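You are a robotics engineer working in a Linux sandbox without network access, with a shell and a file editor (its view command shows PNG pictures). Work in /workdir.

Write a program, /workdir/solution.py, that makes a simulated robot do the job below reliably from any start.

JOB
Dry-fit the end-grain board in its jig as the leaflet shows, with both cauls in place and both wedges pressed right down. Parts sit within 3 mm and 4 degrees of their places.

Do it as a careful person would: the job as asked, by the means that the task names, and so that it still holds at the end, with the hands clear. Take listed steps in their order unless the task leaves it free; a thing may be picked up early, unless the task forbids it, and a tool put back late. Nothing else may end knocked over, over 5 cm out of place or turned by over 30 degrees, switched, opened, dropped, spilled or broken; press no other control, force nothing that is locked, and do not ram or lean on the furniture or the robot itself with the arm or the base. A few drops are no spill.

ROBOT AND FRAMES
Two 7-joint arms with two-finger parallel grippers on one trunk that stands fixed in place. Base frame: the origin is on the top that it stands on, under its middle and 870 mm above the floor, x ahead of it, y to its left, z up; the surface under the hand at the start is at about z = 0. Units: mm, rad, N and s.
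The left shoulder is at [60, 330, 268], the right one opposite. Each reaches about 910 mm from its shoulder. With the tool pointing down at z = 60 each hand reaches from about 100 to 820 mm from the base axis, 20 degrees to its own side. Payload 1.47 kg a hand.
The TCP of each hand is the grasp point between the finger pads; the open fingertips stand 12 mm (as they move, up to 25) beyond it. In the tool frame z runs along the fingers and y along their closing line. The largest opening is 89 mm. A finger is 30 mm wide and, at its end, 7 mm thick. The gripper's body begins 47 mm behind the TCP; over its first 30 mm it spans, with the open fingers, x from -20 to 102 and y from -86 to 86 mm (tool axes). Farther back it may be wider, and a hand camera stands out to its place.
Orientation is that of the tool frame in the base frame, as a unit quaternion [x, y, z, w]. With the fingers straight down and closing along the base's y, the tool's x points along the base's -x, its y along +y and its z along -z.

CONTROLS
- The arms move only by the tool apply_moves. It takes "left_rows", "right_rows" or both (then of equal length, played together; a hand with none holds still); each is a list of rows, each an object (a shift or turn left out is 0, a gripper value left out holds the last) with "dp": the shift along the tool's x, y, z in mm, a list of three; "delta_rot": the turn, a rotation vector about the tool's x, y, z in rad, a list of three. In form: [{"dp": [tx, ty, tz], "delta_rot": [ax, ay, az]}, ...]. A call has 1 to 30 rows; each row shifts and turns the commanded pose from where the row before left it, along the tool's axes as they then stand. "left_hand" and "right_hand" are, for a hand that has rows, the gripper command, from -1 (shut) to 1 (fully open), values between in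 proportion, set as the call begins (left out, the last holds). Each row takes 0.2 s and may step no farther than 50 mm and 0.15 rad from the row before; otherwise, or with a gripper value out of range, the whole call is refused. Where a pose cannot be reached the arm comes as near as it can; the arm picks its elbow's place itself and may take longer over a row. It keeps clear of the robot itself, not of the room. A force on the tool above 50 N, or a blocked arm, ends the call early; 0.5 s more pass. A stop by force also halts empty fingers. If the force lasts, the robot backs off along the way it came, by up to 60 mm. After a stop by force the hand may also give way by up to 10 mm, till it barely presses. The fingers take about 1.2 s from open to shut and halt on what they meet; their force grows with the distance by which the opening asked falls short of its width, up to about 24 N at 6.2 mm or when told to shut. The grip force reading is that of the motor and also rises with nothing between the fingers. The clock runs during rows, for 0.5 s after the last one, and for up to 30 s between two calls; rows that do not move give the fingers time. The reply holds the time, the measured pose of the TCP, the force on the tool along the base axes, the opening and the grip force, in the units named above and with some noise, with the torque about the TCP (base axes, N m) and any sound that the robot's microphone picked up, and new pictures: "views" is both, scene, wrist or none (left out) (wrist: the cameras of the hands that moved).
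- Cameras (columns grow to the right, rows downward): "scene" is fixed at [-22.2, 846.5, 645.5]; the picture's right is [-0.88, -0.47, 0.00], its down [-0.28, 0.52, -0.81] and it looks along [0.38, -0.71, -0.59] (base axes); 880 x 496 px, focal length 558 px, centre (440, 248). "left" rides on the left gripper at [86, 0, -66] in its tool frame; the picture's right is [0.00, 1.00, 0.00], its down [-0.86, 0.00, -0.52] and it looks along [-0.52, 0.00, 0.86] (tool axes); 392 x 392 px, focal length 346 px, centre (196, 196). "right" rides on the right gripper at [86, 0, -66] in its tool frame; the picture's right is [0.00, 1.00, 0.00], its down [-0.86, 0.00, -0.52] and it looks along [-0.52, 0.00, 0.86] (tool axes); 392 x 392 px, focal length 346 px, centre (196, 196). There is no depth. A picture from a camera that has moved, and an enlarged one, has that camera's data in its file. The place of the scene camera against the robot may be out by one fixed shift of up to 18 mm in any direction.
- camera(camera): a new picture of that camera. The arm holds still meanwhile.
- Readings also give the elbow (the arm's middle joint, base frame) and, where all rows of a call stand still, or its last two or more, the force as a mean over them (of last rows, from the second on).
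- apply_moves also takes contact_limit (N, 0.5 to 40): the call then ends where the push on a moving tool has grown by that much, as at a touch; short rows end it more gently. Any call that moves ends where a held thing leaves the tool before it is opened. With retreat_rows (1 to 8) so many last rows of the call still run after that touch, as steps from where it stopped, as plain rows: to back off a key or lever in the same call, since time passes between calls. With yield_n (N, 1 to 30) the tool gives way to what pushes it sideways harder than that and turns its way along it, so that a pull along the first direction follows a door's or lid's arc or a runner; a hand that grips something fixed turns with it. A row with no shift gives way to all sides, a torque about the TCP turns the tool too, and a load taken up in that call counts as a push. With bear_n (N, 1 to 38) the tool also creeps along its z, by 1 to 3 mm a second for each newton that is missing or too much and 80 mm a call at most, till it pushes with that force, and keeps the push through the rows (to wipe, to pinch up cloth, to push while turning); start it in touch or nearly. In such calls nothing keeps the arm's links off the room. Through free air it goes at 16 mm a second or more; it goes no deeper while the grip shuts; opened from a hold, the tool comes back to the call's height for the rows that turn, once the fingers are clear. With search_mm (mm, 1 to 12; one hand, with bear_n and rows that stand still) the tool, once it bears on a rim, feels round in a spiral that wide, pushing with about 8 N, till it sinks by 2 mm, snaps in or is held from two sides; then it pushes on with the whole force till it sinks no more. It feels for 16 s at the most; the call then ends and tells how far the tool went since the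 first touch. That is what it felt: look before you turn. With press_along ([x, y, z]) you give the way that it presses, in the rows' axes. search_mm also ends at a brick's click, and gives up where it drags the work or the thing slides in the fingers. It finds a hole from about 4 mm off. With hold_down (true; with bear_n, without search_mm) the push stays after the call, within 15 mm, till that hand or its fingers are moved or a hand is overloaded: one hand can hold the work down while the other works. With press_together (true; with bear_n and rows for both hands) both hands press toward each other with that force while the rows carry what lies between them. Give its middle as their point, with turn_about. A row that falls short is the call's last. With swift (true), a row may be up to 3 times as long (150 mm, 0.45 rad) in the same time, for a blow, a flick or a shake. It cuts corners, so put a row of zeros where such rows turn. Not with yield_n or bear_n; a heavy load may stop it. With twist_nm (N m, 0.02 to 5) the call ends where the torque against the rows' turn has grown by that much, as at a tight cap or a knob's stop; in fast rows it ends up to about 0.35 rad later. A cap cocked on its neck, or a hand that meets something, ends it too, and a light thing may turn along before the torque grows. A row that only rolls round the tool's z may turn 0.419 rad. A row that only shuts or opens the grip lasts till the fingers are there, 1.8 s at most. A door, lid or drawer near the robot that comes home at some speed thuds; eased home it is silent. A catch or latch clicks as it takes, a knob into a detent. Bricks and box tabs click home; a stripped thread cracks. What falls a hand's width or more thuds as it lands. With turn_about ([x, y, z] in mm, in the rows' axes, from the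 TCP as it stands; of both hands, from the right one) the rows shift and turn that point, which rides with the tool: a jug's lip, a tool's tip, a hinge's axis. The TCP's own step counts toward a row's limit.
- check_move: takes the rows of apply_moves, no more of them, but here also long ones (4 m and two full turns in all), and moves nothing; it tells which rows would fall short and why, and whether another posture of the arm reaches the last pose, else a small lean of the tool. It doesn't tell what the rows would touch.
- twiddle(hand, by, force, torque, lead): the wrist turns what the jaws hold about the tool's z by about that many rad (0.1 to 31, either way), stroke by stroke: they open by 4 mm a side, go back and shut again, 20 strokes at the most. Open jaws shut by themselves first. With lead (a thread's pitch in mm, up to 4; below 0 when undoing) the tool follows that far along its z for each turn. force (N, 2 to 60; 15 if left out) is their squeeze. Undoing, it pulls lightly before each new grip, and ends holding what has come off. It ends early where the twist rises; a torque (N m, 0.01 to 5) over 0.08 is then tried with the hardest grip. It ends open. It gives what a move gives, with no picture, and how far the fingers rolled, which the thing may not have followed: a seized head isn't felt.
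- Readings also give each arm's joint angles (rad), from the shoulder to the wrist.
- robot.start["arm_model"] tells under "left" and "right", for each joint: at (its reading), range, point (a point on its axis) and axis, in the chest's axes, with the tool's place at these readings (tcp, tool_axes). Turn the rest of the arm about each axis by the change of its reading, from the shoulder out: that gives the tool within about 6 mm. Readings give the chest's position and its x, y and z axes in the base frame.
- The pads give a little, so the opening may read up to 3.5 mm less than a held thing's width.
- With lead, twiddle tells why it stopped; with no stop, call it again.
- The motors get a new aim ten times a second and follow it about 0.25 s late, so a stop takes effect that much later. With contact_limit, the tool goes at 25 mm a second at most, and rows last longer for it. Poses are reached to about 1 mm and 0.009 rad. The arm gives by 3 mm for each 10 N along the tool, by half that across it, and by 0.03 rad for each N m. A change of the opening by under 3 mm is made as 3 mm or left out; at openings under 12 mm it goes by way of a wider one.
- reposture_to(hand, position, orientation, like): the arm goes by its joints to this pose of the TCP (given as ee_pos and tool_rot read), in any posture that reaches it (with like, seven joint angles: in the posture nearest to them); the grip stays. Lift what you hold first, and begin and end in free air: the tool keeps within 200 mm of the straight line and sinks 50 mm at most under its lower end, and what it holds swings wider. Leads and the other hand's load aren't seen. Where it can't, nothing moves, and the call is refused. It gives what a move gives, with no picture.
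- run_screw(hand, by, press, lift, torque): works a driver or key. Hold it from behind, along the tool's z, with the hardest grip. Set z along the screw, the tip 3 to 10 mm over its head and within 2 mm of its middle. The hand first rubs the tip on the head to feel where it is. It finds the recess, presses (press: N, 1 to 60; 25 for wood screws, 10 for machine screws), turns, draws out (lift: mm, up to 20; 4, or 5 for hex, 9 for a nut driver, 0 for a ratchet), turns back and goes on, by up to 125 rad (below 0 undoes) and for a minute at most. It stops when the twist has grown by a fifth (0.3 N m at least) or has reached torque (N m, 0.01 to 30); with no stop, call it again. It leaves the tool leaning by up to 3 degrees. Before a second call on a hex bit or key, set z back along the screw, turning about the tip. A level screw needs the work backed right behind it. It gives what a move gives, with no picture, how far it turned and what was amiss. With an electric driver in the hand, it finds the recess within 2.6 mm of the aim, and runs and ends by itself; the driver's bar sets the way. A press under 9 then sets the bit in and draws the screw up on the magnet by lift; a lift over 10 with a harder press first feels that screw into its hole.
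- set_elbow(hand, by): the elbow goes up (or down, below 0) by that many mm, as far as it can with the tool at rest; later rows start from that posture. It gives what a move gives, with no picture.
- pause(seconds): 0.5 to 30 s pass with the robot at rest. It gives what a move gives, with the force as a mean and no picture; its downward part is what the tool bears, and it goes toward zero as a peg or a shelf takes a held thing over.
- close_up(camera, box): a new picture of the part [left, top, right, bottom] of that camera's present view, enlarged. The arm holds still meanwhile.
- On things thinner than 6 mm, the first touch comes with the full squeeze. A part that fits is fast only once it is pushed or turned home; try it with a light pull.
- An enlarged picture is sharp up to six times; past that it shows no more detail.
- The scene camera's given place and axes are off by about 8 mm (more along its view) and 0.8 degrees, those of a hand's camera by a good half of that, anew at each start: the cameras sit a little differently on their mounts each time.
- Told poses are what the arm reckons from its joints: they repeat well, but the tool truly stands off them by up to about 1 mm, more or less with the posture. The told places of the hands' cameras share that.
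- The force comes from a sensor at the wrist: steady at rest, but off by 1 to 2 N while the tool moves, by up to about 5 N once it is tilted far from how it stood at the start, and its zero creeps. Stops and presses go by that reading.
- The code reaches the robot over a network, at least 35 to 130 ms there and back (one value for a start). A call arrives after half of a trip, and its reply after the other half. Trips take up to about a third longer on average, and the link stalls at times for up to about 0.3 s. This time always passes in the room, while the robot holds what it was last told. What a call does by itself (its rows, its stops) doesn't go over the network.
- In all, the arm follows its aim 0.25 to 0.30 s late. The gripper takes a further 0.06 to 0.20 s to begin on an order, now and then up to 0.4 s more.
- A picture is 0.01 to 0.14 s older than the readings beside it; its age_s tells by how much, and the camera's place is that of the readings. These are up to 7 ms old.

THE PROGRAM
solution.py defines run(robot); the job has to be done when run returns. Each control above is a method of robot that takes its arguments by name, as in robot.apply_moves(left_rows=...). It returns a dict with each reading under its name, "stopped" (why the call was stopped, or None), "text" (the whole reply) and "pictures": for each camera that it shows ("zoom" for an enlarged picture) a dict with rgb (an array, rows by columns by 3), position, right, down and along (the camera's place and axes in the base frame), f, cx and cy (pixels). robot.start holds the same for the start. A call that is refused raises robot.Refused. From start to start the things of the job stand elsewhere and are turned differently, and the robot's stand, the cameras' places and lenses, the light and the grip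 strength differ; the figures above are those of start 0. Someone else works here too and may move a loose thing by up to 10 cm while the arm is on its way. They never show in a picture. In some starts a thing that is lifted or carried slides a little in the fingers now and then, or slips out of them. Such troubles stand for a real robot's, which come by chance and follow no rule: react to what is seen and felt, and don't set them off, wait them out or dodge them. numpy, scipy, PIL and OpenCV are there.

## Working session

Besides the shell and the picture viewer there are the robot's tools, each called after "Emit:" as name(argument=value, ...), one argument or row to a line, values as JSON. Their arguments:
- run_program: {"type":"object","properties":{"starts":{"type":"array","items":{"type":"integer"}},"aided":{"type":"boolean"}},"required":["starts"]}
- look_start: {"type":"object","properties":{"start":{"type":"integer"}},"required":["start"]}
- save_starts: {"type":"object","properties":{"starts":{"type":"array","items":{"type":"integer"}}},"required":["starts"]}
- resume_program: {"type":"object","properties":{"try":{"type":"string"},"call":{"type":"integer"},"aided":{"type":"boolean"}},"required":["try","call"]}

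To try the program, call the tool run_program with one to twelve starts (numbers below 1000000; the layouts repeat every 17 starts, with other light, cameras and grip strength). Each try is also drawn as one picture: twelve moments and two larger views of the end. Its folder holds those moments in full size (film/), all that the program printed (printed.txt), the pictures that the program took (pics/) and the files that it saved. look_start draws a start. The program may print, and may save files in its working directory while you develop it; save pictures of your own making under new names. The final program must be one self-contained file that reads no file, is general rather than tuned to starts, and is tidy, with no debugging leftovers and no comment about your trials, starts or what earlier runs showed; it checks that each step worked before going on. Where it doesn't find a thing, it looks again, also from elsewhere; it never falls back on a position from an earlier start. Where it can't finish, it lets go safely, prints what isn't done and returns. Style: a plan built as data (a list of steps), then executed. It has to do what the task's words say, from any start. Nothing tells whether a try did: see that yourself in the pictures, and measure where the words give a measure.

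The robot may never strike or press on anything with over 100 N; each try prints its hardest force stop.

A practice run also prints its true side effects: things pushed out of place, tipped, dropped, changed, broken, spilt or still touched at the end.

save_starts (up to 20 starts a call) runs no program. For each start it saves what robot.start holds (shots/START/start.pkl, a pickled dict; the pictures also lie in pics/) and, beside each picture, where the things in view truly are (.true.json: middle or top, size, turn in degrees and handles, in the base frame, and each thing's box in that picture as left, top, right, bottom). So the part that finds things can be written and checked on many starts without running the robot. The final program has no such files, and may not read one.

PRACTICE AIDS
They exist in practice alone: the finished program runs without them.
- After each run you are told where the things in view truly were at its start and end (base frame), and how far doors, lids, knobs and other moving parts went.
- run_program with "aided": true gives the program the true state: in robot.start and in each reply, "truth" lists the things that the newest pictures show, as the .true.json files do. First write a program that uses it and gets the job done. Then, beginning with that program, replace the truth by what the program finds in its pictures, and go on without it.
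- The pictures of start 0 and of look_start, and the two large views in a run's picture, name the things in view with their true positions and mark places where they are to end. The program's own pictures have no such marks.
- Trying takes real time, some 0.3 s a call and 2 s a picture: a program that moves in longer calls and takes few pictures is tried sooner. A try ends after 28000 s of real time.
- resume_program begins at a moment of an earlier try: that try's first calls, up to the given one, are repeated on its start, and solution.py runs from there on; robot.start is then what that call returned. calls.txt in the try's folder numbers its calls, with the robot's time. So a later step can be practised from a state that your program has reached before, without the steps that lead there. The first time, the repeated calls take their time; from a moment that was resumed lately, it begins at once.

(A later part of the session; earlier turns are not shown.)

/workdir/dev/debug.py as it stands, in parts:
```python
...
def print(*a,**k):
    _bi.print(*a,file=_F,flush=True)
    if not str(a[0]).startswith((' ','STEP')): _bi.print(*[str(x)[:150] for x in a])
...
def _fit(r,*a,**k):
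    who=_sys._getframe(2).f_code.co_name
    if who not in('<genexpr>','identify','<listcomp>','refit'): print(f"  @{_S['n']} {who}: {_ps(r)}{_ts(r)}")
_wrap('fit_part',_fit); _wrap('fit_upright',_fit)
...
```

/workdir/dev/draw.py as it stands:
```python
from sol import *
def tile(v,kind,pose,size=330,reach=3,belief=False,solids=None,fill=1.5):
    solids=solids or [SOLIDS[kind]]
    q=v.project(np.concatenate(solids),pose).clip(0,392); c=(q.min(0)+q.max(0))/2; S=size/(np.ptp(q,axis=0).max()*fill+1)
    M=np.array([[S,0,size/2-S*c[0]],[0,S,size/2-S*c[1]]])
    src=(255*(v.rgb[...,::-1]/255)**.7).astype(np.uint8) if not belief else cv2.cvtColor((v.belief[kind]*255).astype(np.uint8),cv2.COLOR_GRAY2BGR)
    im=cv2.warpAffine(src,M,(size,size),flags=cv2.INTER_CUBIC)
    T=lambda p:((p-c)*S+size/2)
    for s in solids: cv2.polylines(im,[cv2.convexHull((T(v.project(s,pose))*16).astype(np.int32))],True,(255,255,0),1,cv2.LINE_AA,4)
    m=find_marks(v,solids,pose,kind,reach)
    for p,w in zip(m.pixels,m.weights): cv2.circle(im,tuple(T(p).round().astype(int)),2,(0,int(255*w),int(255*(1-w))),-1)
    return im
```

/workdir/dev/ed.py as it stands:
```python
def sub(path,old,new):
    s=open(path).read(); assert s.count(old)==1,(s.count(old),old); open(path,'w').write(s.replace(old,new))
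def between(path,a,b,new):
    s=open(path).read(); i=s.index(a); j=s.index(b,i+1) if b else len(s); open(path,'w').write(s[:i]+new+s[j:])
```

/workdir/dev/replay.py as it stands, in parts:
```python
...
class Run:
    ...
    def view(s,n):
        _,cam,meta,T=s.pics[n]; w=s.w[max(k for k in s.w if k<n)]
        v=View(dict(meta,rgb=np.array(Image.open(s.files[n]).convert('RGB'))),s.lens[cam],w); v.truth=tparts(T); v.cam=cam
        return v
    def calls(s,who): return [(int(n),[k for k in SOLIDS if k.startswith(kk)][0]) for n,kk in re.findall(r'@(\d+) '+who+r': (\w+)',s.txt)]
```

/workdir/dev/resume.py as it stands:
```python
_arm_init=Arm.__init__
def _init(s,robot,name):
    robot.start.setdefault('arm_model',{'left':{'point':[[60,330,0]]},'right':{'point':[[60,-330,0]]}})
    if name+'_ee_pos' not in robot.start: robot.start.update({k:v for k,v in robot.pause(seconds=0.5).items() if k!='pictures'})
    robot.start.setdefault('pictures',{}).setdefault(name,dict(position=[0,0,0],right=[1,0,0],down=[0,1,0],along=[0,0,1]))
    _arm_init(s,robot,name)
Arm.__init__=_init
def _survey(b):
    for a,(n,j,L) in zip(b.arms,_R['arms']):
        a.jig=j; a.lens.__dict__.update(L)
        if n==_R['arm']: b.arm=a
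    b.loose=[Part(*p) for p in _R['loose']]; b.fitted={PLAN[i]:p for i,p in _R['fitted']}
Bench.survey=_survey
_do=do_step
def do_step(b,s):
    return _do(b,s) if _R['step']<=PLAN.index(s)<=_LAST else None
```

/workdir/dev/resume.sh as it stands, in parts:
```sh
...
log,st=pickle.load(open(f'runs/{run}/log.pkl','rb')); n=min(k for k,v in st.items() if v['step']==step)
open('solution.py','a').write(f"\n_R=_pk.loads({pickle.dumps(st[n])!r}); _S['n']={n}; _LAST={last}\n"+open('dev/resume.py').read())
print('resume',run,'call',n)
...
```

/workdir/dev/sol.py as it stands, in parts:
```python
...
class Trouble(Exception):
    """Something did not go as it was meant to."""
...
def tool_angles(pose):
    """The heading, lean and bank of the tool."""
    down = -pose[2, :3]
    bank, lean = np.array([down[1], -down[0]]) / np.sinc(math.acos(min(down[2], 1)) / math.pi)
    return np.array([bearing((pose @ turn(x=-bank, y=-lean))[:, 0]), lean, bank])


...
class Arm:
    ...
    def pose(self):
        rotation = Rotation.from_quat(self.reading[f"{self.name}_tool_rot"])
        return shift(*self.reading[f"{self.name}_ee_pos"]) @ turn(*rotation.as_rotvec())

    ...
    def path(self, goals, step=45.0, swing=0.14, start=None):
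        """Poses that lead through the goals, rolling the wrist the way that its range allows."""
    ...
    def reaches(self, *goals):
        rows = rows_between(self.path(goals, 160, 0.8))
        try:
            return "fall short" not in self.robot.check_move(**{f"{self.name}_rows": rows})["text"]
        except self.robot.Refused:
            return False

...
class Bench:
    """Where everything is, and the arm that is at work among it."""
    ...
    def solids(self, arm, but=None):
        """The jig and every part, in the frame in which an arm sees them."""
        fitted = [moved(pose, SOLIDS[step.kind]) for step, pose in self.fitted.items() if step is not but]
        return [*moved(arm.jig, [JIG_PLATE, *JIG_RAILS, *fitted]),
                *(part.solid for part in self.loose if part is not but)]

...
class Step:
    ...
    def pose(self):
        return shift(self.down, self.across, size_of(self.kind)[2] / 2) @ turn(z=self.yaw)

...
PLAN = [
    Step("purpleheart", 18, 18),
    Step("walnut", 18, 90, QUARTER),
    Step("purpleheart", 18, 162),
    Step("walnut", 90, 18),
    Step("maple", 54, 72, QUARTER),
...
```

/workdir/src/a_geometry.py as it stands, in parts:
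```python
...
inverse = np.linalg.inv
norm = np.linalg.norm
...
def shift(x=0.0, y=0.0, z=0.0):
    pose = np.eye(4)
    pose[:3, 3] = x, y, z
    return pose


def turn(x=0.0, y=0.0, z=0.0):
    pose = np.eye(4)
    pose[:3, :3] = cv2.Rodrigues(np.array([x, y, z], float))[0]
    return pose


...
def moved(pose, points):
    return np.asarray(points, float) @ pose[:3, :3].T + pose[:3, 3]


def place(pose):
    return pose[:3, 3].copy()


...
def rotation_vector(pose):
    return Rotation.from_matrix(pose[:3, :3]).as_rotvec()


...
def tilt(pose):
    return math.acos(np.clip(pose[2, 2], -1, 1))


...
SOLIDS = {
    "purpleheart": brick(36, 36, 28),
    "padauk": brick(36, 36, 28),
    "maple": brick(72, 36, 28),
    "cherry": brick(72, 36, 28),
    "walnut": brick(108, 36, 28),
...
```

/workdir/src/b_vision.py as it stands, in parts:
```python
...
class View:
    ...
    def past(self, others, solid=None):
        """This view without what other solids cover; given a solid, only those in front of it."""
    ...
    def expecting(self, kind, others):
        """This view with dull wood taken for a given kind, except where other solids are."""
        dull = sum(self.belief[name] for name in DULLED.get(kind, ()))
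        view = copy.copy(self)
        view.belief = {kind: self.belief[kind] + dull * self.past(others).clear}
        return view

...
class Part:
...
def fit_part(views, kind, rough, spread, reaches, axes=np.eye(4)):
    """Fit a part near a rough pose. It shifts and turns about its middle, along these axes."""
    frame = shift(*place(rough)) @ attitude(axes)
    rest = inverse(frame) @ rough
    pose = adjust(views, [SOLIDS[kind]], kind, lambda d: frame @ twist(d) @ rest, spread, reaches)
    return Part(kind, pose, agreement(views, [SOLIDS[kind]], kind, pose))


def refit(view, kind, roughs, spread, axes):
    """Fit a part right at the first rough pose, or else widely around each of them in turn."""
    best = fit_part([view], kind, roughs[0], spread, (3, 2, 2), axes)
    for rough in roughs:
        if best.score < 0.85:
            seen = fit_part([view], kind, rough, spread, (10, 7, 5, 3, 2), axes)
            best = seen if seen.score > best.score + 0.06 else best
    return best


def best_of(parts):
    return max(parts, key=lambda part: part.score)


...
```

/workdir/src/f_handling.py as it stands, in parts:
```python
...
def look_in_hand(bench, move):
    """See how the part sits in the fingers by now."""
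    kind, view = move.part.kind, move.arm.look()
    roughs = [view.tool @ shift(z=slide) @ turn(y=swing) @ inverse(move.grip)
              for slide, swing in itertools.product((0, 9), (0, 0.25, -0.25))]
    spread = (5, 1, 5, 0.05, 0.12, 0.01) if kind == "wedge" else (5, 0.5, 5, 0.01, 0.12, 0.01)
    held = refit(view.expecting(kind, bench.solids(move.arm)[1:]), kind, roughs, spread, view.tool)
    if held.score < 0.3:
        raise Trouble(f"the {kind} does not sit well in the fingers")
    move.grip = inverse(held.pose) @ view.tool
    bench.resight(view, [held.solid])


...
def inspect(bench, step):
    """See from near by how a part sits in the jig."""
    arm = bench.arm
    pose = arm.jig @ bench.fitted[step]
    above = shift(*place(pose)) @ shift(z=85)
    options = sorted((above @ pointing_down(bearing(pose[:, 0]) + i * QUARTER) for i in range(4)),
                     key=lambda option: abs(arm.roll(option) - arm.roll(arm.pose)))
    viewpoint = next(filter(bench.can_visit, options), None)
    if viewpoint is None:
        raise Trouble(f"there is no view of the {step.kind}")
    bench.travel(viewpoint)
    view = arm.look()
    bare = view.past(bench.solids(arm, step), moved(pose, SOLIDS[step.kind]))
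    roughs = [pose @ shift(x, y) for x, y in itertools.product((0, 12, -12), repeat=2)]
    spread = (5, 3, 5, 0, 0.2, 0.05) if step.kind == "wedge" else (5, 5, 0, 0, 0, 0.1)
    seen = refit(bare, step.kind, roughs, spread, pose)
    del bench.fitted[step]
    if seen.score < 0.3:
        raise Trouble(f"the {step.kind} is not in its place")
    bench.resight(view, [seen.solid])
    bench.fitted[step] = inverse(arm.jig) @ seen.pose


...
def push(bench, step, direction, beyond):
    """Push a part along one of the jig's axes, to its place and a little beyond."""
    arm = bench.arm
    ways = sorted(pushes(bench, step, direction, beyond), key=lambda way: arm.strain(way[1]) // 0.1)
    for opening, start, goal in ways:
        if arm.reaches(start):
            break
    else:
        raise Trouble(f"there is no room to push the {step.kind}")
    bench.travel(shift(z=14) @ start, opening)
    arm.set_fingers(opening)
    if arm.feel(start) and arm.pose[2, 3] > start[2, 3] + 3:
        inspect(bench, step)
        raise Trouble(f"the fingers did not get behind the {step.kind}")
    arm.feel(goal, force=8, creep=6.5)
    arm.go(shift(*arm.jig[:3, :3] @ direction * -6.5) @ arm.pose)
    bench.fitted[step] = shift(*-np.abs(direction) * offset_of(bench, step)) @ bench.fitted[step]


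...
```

```bash
cd /workdir && export OMP_NUM_THREADS=1 OPENBLAS_NUM_THREADS=1 && cat > /tmp/e2.py <<'E'
import sys; sys.path.insert(0,'/workdir/dev')
from ed import *
F='src/f_handling.py'
sub(F,'''    for opening, start, goal in ways:
        if arm.reaches(start):
            break
    else:
        raise Trouble(f"there is no room to push the {step.kind}")
''','''    for opening, start, goal in ways:
        if arm.reaches(start):
            break
    else:
        return
''')
sub(F,'''to its place and a little beyond."""''','''to its place and a little beyond, if there is room."""''')
between('dev/resume.py',"Bench.survey=_survey",None,'''    b.home={s for s in b.fitted if PLAN.index(s)<_R['step']}
Bench.survey=_survey
_sl=steps_left
def steps_left(b): return [s for s in _sl(b) if PLAN.index(s)<=_LAST]
''')
E
python3 /tmp/e2.py && ./build.sh debug && cat > dev/t12.py <<'E'
from replay import *
R=Run('runs/014_start9'); v=R.view(279); t=[p for p in v.truth if p.kind=='padauk'][0]; pose=shift(327.5,68,34)
bare=v.past([p.solid for p in v.truth if p is not t],moved(pose,SOLIDS['padauk']))
s=refit(bare,'padauk',[pose @ shift(x, y) for x, y in itertools.product((0, 12, -12), repeat=2)],(5,5,0,0,0,.1),pose); print(place(s.pose),s.score)
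for d,n in (('11',499),('13',446),('15',445),('8',815)):
    R=Run('runs/014_start'+d); v=R.view(n); pose=R.jig[v.cam]@shift(z=16)@PLAN[15].pose
    s=refit(v,'wedge',[pose @ shift(x, y) for x, y in itertools.product((0, 12, -12), repeat=2)],(5,3,5,0,.2,.05),pose); print(d,place(s.pose),round(math.degrees(tilt(s.pose))),s.score,[(place(p.pose),p.tilt) for p in v.truth if p.kind=='wedge'])
for d in sorted(glob.glob('runs/014_*')):
    R=Run(d)
    for n in sorted({n for n,k in R.calls('look_in_hand') if k=='wedge'}):
        v=R.view(n); m=max(re.findall(rf'@{n} \w+: wedg \[(.*?)\] y(\S+) t(\S+) s([\d.]+)',R.txt),key=lambda x:float(x[3]))
        p=np.array(m[0].split(),float); t=min(v.truth,key=lambda q:norm(place(q.pose)-p))
        if norm(place(t.pose)-p)>8 or t.tilt>6: continue
        nominal=shift(*place(t.pose))@turn(z=math.radians(float(m[1])))
        s=refit(v,'wedge',[nominal],(5,1,5,.05,.12,.01),v.tool)
        print(d,n,'w',round(v.opening),'err',place(s.pose)-place(t.pose),'rot',np.degrees(rotation_vector(inverse(nominal)@s.pose)),'true tilt',t.tilt,'s %.2f'%s.score,'was',m[2:])
E
python3 dev/t12.py; cat dev/t_vis.py | head -40
```

```text
[327.75  58.62  34.  ] 0.8860810355793051
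11 [331.5  -98.17  55.3 ] 17 0.7341394978773874 [(array([327., -98.,  52.]), 24)]
13 [332.75 -48.23  54.89] 17 0.9340231836726094 [(array([329., -48.,  52.]), 23)]
15 [ 331.84 -147.78   54.04] 18 0.9793433210731173 [(array([ 328., -148.,   52.]), 23)]
8 [ 332.33 -249.33   56.01] 17 0.9786528513060113 [(array([ 302., -318.,   32.]), 0)]
runs/014_start10 438 w 54 err [ 0.57 -0.71 -1.33] rot [-3.2   0.09  0.  ] true tilt 0 s 0.97 was ('3', '0.97')
runs/014_start11 491 w 19 err [0.64 0.06 0.31] rot [ 1.22  2.05 -0.  ] true tilt 2 s 0.94 was ('3', '0.92')
runs/014_start13 438 w 20 err [0.75 0.32 0.27] rot [ 1.04  2.27 -0.  ] true tilt 1 s 0.86 was ('2', '0.86')
runs/014_start15 437 w 20 err [ 0.67  0.71 -0.31] rot [1.39 2.54 0.07] true tilt 2 s 0.93 was ('2', '0.92')
runs/014_start16 485 w 54 err [-0.63 -0.4   3.92] rot [-7.93 -0.19 -0.11] true tilt 0 s 0.71 was ('7', '0.77')
runs/014_start2 440 w 20 err [-0.26  0.3   0.17] rot [ 0.28 -1.46  0.06] true tilt 1 s 0.93 was ('2', '0.93')
runs/014_start5 466 w 54 err [-0.81  0.    0.12] rot [-1.25 -0.34 -0.02] true tilt 0 s 0.93 was ('1', '0.93')
runs/014_start6 430 w 20 err [ 0.55 -0.01 -0.77] rot [ 0.65  2.83 -0.03] true tilt 1 s 0.95 was ('2', '0.91')
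runs/014_start7 503 w 20 err [0.12 1.88 0.15] rot [ 0.42 -2.38  0.01] true tilt 1 s 0.82 was ('4', '0.79')
runs/014_start8 907 w 20 err [-0.25 -0.25  1.24] rot [ 0.63 -0.97  0.05] true tilt 2 s 0.88 was ('1', '0.87')
runs/014_start9 527 w 20 err [0.23 0.15 0.57] rot [ 2.25  2.54 -0.02] true tilt 4 s 0.94 was ('3', '0.85')
import sys,pickle,glob,time; sys.path.insert(0,'dev')
from sol import *
cv2.setNumThreads(1)
np.set_printoptions(suppress=True,linewidth=200)
def load(f):
    st,log,j=pickle.load(open(f,'rb')); out={}
    for h in ('left','right'):
        tool=shift(*st[h+'_ee_pos'])@turn(*Rotation.from_quat(st[h+'_tool_rot']).as_rotvec())
        lens=Lens(inverse(tool)@camera_pose(st['pictures'][h]))
        V=[View(x[2]['pictures'][h],lens,89) for x in log if x[0]==h and x[1] is None]
        rough=find_jig(V[2]); jig=calibrate(V[2:7],rough)
        out[h]=V,jig
    return st,out
def one(f):
    t0=time.time(); st,out=load(f); s=f.split('/')[1][9:]; txt=''
    parts=[]
    for h,sg in (('left',1),('right',-1)):
        V,jig=out[h]; L=V[0].lens
        if 'cal' in sys.argv: txt+=f"{s} {h[0]} {place(jig).round(1)} {math.degrees(wrapped(bearing(jig[:,0])-math.pi)):.2f} {place(L.offset).round(1)} {np.degrees(rotation_vector(L.offset)).round(2)} {L.zoom:.4f} {[round(agreement([v],JIG_RAILS,'rail',jig),2) for v in V[2:7]]}\n"; continue
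        c=moved(jig,JIG_MIDDLE)+[0,sg*300,0]
        for k in SOLIDS: parts+=find_parts(V[:2],k,c,230,lambda s:9)
    if 'cal' in sys.argv: return txt[:-1]
    errs=[]
    for t in st['truth']:
        k=[k for k in SOLIDS if k in t['name']]
        if not k: continue
        p=min((p for p in parts if p.kind==k[0]),key=lambda p:norm(place(p.pose)-t['centre']))
        per={'wedge':360,'purpleheart':90,'padauk':90}.get(k[0],180)
        dy=wrapped(math.degrees(bearing(p.pose[:,0]))-t['yaw']+(90 if k[0]=='wedge' else 0),per)
        e=norm(place(p.pose)-t['centre']); errs.append(e)
        if e>3 or abs(dy)>4: txt+=f"\n   BAD {k[0]} {t['centre']} {place(p.pose).round(1)} dy {dy:.0f} tilt {math.degrees(tilt(p.pose)):.0f} sc {p.score:.2f}"
    pickle.dump(parts,open(f.replace('log.pkl','parts.pkl'),'wb'))
    return f"{s} {time.time()-t0:.0f}s e{np.mean(errs):.1f} "+' '.join(k[:3]+':'+','.join('%d%s'%(p.score*100,'' if p.upright else 'T') for p in parts if p.kind==k) for k in SOLIDS)+txt
if __name__=='__main__':
    from multiprocessing import Pool
    with Pool(2) as P:
        for r in P.imap(one,sorted(glob.glob('runs/00[78]_*/log.pkl'))): print(r)
```

```bash
cd /workdir && export OMP_NUM_THREADS=1 OPENBLAS_NUM_THREADS=1 && cat > dev/t13.py <<'E'
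from replay import *
from draw import tile
a=[]
for d,n in (('11',491),('13',438),('2',440),('16',485)):
    R=Run('runs/014_start'+d); v=R.view(n); m=max(re.findall(rf'@{n} \w+: wedg \[(.*?)\] y(\S+) t(\S+) s([\d.]+)',R.txt),key=lambda x:float(x[3]))
    p=np.array(m[0].split(),float); t=min(v.truth,key=lambda q:norm(place(q.pose)-p))
    nominal=shift(*place(t.pose))@turn(z=math.radians(float(m[1])))
    a.append(tile(v,'wedge',nominal,size=400,fill=1.25))
    print([x for x in R.pics[n][3] if 'wedge' in x['name']][0])
cv2.imwrite('/tmp/m13.png',np.hstack(a))
E
python3 dev/t13.py
```

```text
{'name': 'clamping wedge', 'centre': [324.0, -100.0, 114.0], 'size': [20.0, 54.0, 46.0], 'yaw': -90.0, 'tilt': 2, 'foot_top_z': [91.0, 138.0]}
{'name': 'clamping wedge', 'centre': [324.0, -49.0, 88.0], 'size': [20.0, 54.0, 46.0], 'yaw': -91.0, 'tilt': 1, 'foot_top_z': [65.0, 112.0]}
{'name': 'clamping wedge', 'centre': [209.0, -33.0, 100.0], 'size': [20.0, 54.0, 46.0], 'yaw': 180.0, 'tilt': 1, 'foot_top_z': [77.0, 124.0]}
{'name': 'clamping wedge', 'centre': [211.0, 19.0, 137.0], 'size': [20.0, 54.0, 46.0], 'yaw': 180.0, 'tilt': 0, 'foot_top_z': [114.0, 160.0]}
```

View /tmp/m13.png

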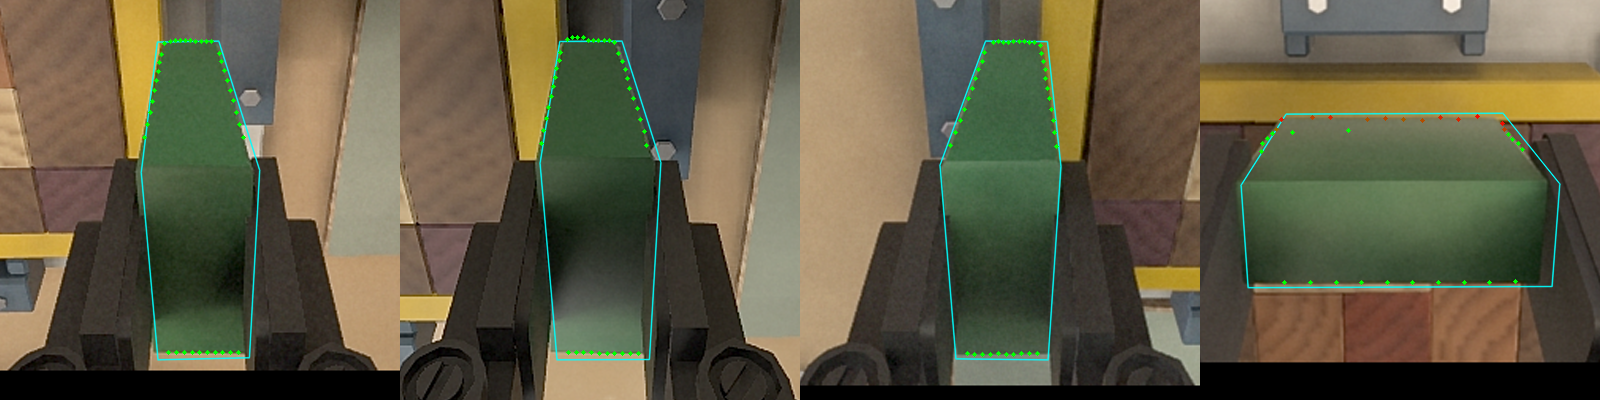

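```bash
cd /workdir && export OMP_NUM_THREADS=1 OPENBLAS_NUM_THREADS=1 && cat > dev/t14.py <<'E'
from replay import *
C=[]
for d in sorted(glob.glob('runs/01[34]_*')):
    R=Run(d)
    for n in sorted({n for n,k in R.calls('look_in_hand') if k=='wedge'}):
        v=R.view(n); m=max(re.findall(rf'@{n} \w+: wedg \[(.*?)\] y(\S+) t(\S+) s([\d.]+)',R.txt),key=lambda x:float(x[3]))
        if float(m[2])>8 or d.endswith(('t8','t9','t15')): continue
        if abs(tool_angles(v.tool)[1])>.05: continue
        yaw=math.radians(float(m[1])); z=32.0 if v.opening<30 else 29.2
        C.append((d[5:],v,shift(*moved(v.tool,(0,0,z)))@turn(z=yaw)))
spread=np.array((5,1,5,.05,.12,.01))
for r in (2,1.3,0.7):
  for sc,re_ in ((1,(3,2,2)),(.2,(3,2,2)),(.1,(3,2,2)),(1,(10,7,5,3,2))):
    sol.EDGE_RADIUS=r; out=[];o2=[]
    for d,v,nom in C:
        s=fit_part([v],'wedge',nom,spread*sc,re_,v.tool); T=inverse(v.tool)
        foot=moved(T@s.pose,(0,0,-23))-moved(T@nom,(0,0,-23)); rot=np.degrees(rotation_vector(T@s.pose@inverse(T@nom)))
        (out if v.opening<30 else o2).append([*foot,*rot[:2],s.score])
    print(r,sc,len(re_),len(out),'mean',np.mean(out,0),'sd',np.std(out,0),'| wide',np.array(o2)[:,[0,4,5]].round(2).tolist())
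E
python3 dev/t14.py
```

```text
2 1 3 15 mean [ 1.19  0.09 -0.12 -0.14  1.72  0.92] sd [0.61 0.55 0.58 0.53 0.44 0.04] | wide [[1.22, 3.31, 0.97], [1.0, -1.3, 0.93]]
2 0.2 3 15 mean [ 0.57  0.    0.22 -0.01  0.19  0.87] sd [0.57 0.1  0.45 0.08 0.32 0.05] | wide [[1.0, 0.97, 0.93], [0.64, -0.18, 0.91]]
2 0.1 3 15 mean [ 0.33  0.    0.21 -0.    0.1   0.82] sd [0.3  0.03 0.27 0.02 0.12 0.11] | wide [[0.48, 0.27, 0.88], [0.48, -0.0, 0.91]]
2 1 5 15 mean [ 1.18  0.07 -0.11 -0.11  1.69  0.92] sd [0.62 0.55 0.57 0.53 0.48 0.04] | wide [[1.21, 3.27, 0.97], [0.98, -1.25, 0.93]]
1.3 1 3 15 mean [ 0.8   0.09  0.46 -0.15  2.37  0.91] sd [0.61 0.47 0.61 0.5  0.4  0.04] | wide [[0.37, 2.49, 0.98], [0.06, -1.72, 0.94]]
1.3 0.2 3 15 mean [ 0.29  0.    0.64 -0.01  0.44  0.86] sd [0.59 0.07 0.46 0.07 0.34 0.05] | wide [[0.55, 0.48, 0.93], [0.14, -0.74, 0.92]]
1.3 0.1 3 15 mean [ 0.24 -0.    0.37 -0.    0.18  0.81] sd [0.32 0.02 0.24 0.02 0.13 0.1 ] | wide [[0.45, 0.15, 0.92], [0.26, -0.19, 0.88]]
1.3 1 5 15 mean [ 0.79  0.08  0.47 -0.13  2.35  0.91] sd [0.6  0.48 0.62 0.49 0.45 0.03] | wide [[0.36, 2.48, 0.98], [0.08, -1.72, 0.94]]
0.7 1 3 15 mean [ 0.42  0.09  0.98 -0.14  2.79  0.9 ] sd [0.63 0.41 0.63 0.51 0.44 0.03] | wide [[-0.36, 1.84, 0.98], [-0.66, -2.23, 0.94]]
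0.7 0.2 3 15 mean [ 0.04 -0.    0.99 -0.01  0.61  0.84] sd [0.6  0.04 0.45 0.07 0.33 0.04] | wide [[0.12, -0.02, 0.92], [-0.25, -1.16, 0.9]]
0.7 0.1 3 15 mean [ 0.13 -0.    0.41 -0.    0.22  0.75] sd [0.31 0.01 0.17 0.01 0.11 0.08] | wide [[0.28, -0.06, 0.9], [0.06, -0.18, 0.77]]
0.7 1 5 15 mean [ 0.46  0.09  0.96 -0.16  2.89  0.9 ] sd [0.62 0.42 0.64 0.48 0.48 0.03] | wide [[-0.37, 1.84, 0.98], [-0.69, -2.15, 0.94]]
```

```bash
cd /workdir && export OMP_NUM_THREADS=1 OPENBLAS_NUM_THREADS=1 && cat > /tmp/e3.py <<'E'
import sys; sys.path.insert(0,'/workdir/dev')
from ed import *
F='src/f_handling.py';B='src/b_vision.py'
between(B,"def refit(","def best_of(",'''def refit(view, best, roughs, spread, axes):
    """Improve on a poor fit by searching widely around each of some rough poses in turn."""
    for rough in roughs:
        if best.score < 0.85:
            seen = fit_part([view], best.kind, rough, spread, (10, 7, 5, 3, 2), axes)
            best = seen if seen.score > best.score + 0.1 else best
    return best


''')
sub(F,'''    spread = (5, 1, 5, 0.05, 0.12, 0.01) if kind == "wedge" else (5, 0.5, 5, 0.01, 0.12, 0.01)
    held = refit(view.expecting(kind, bench.solids(move.arm)[1:]), kind, roughs, spread, view.tool)
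''','''    spread = (5, 1, 5, 0.05, 0.12, 0.01) if kind == "wedge" else (5, 0.5, 5, 0.01, 0.12, 0.01)
    near = view.expecting(kind, bench.solids(move.arm)[1:])
    as_taken = fit_part([near], kind, roughs[0], (1, 0.5, 1, 0.01, 0.02, 0.01), (3, 2, 2), view.tool)
    held = refit(near, as_taken, roughs, spread, view.tool)
''')
sub(F,"refit(bare, step.kind, roughs, spread, pose)","refit(bare, Part(step.kind, pose, 0.0), roughs, spread, pose)")
sub('dev/debug.py',"'<listcomp>','refit')","'<listcomp>','refit') and not (who=='look_in_hand' and isinstance(a[0],list))")
E
python3 /tmp/e3.py && ./build.sh debug && python3 dev/t_vis.py | cut -c1-170
```

```text
0 10s e1.6 pur:93,93,89,92 pad:84 map:97,85 che:96,96 wal:98,98,94,88,60T,52T cau:95,89 wed:96,88
15 10s e1.0 pur:98,98,97,97 pad:97 map:95,94,47T,52T che:98,97 wal:99,96,98,96,60T,50T cau:92,89 wed:96,96T
   BAD wedge [337.0, -375.0, 19.0] [ 335.  -375.4   18.5] dy 180 tilt 83 sc 0.97
1 10s e1.5 pur:98,94,93,92 pad:95 map:94,92 che:98,98 wal:92,98,90,70,59T,52T cau:95,91 wed:96,97
10 9s e1.1 pur:98,95,91,91 pad:94 map:95,84 che:96,98 wal:99,98,98,97,55T,58T cau:95,93 wed:94,96
11 10s e0.9 pur:99,95,96,98 pad:91 map:96,95 che:98,98 wal:99,97,98,99 cau:93,95 wed:98,98
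12 10s e0.9 pur:95,91,86,88 pad:91 map:83,55 che:96,96 wal:98,97,96,92,58T cau:92,89 wed:97,95
14 10s e0.7 pur:84,93,79,91 pad:80 map:90,88 che:92,96 wal:95,97,94,78,58T,47T cau:91,95 wed:92,91
3 10s e1.0 pur:93,85,92,93 pad:81 map:97,76,45T,46T che:96,98 wal:96,95,84,66,57T cau:94,91 wed:96,96
4 10s e1.3 pur:91,88,99,96 pad:82 map:95,78 che:93,95 wal:97,98,93,75,61T,46T cau:93,92 wed:98,98
5 9s e0.6 pur:96,94,96,93 pad:87 map:94,96,47T che:98,98 wal:98,99,99,97,61T,48T cau:94,92 wed:94,97
6 10s e0.8 pur:98,98,86,83 pad:98 map:92,75,46 che:97,95 wal:98,98,97,97,50T,60T cau:96,92 wed:95,91
   BAD purpleheart [231.0, -453.0, 23.0] [ 231.2 -453.4   23. ] dy -5 tilt 0 sc 0.83
7 10s e0.8 pur:86,94,95,92 pad:78 map:95,95 che:93,95 wal:96,97,92,75,59T cau:93,89 wed:96,98
8 10s e1.2 pur:91,96,95,96 pad:82 map:96,81 che:97,98 wal:97,96,95,86,70T cau:90,92 wed:96,97
9 10s e0.8 pur:99,98,98,97 pad:95 map:96,85,45 che:98,98 wal:99,98,98,88,61T cau:94,92 wed:97,94
```

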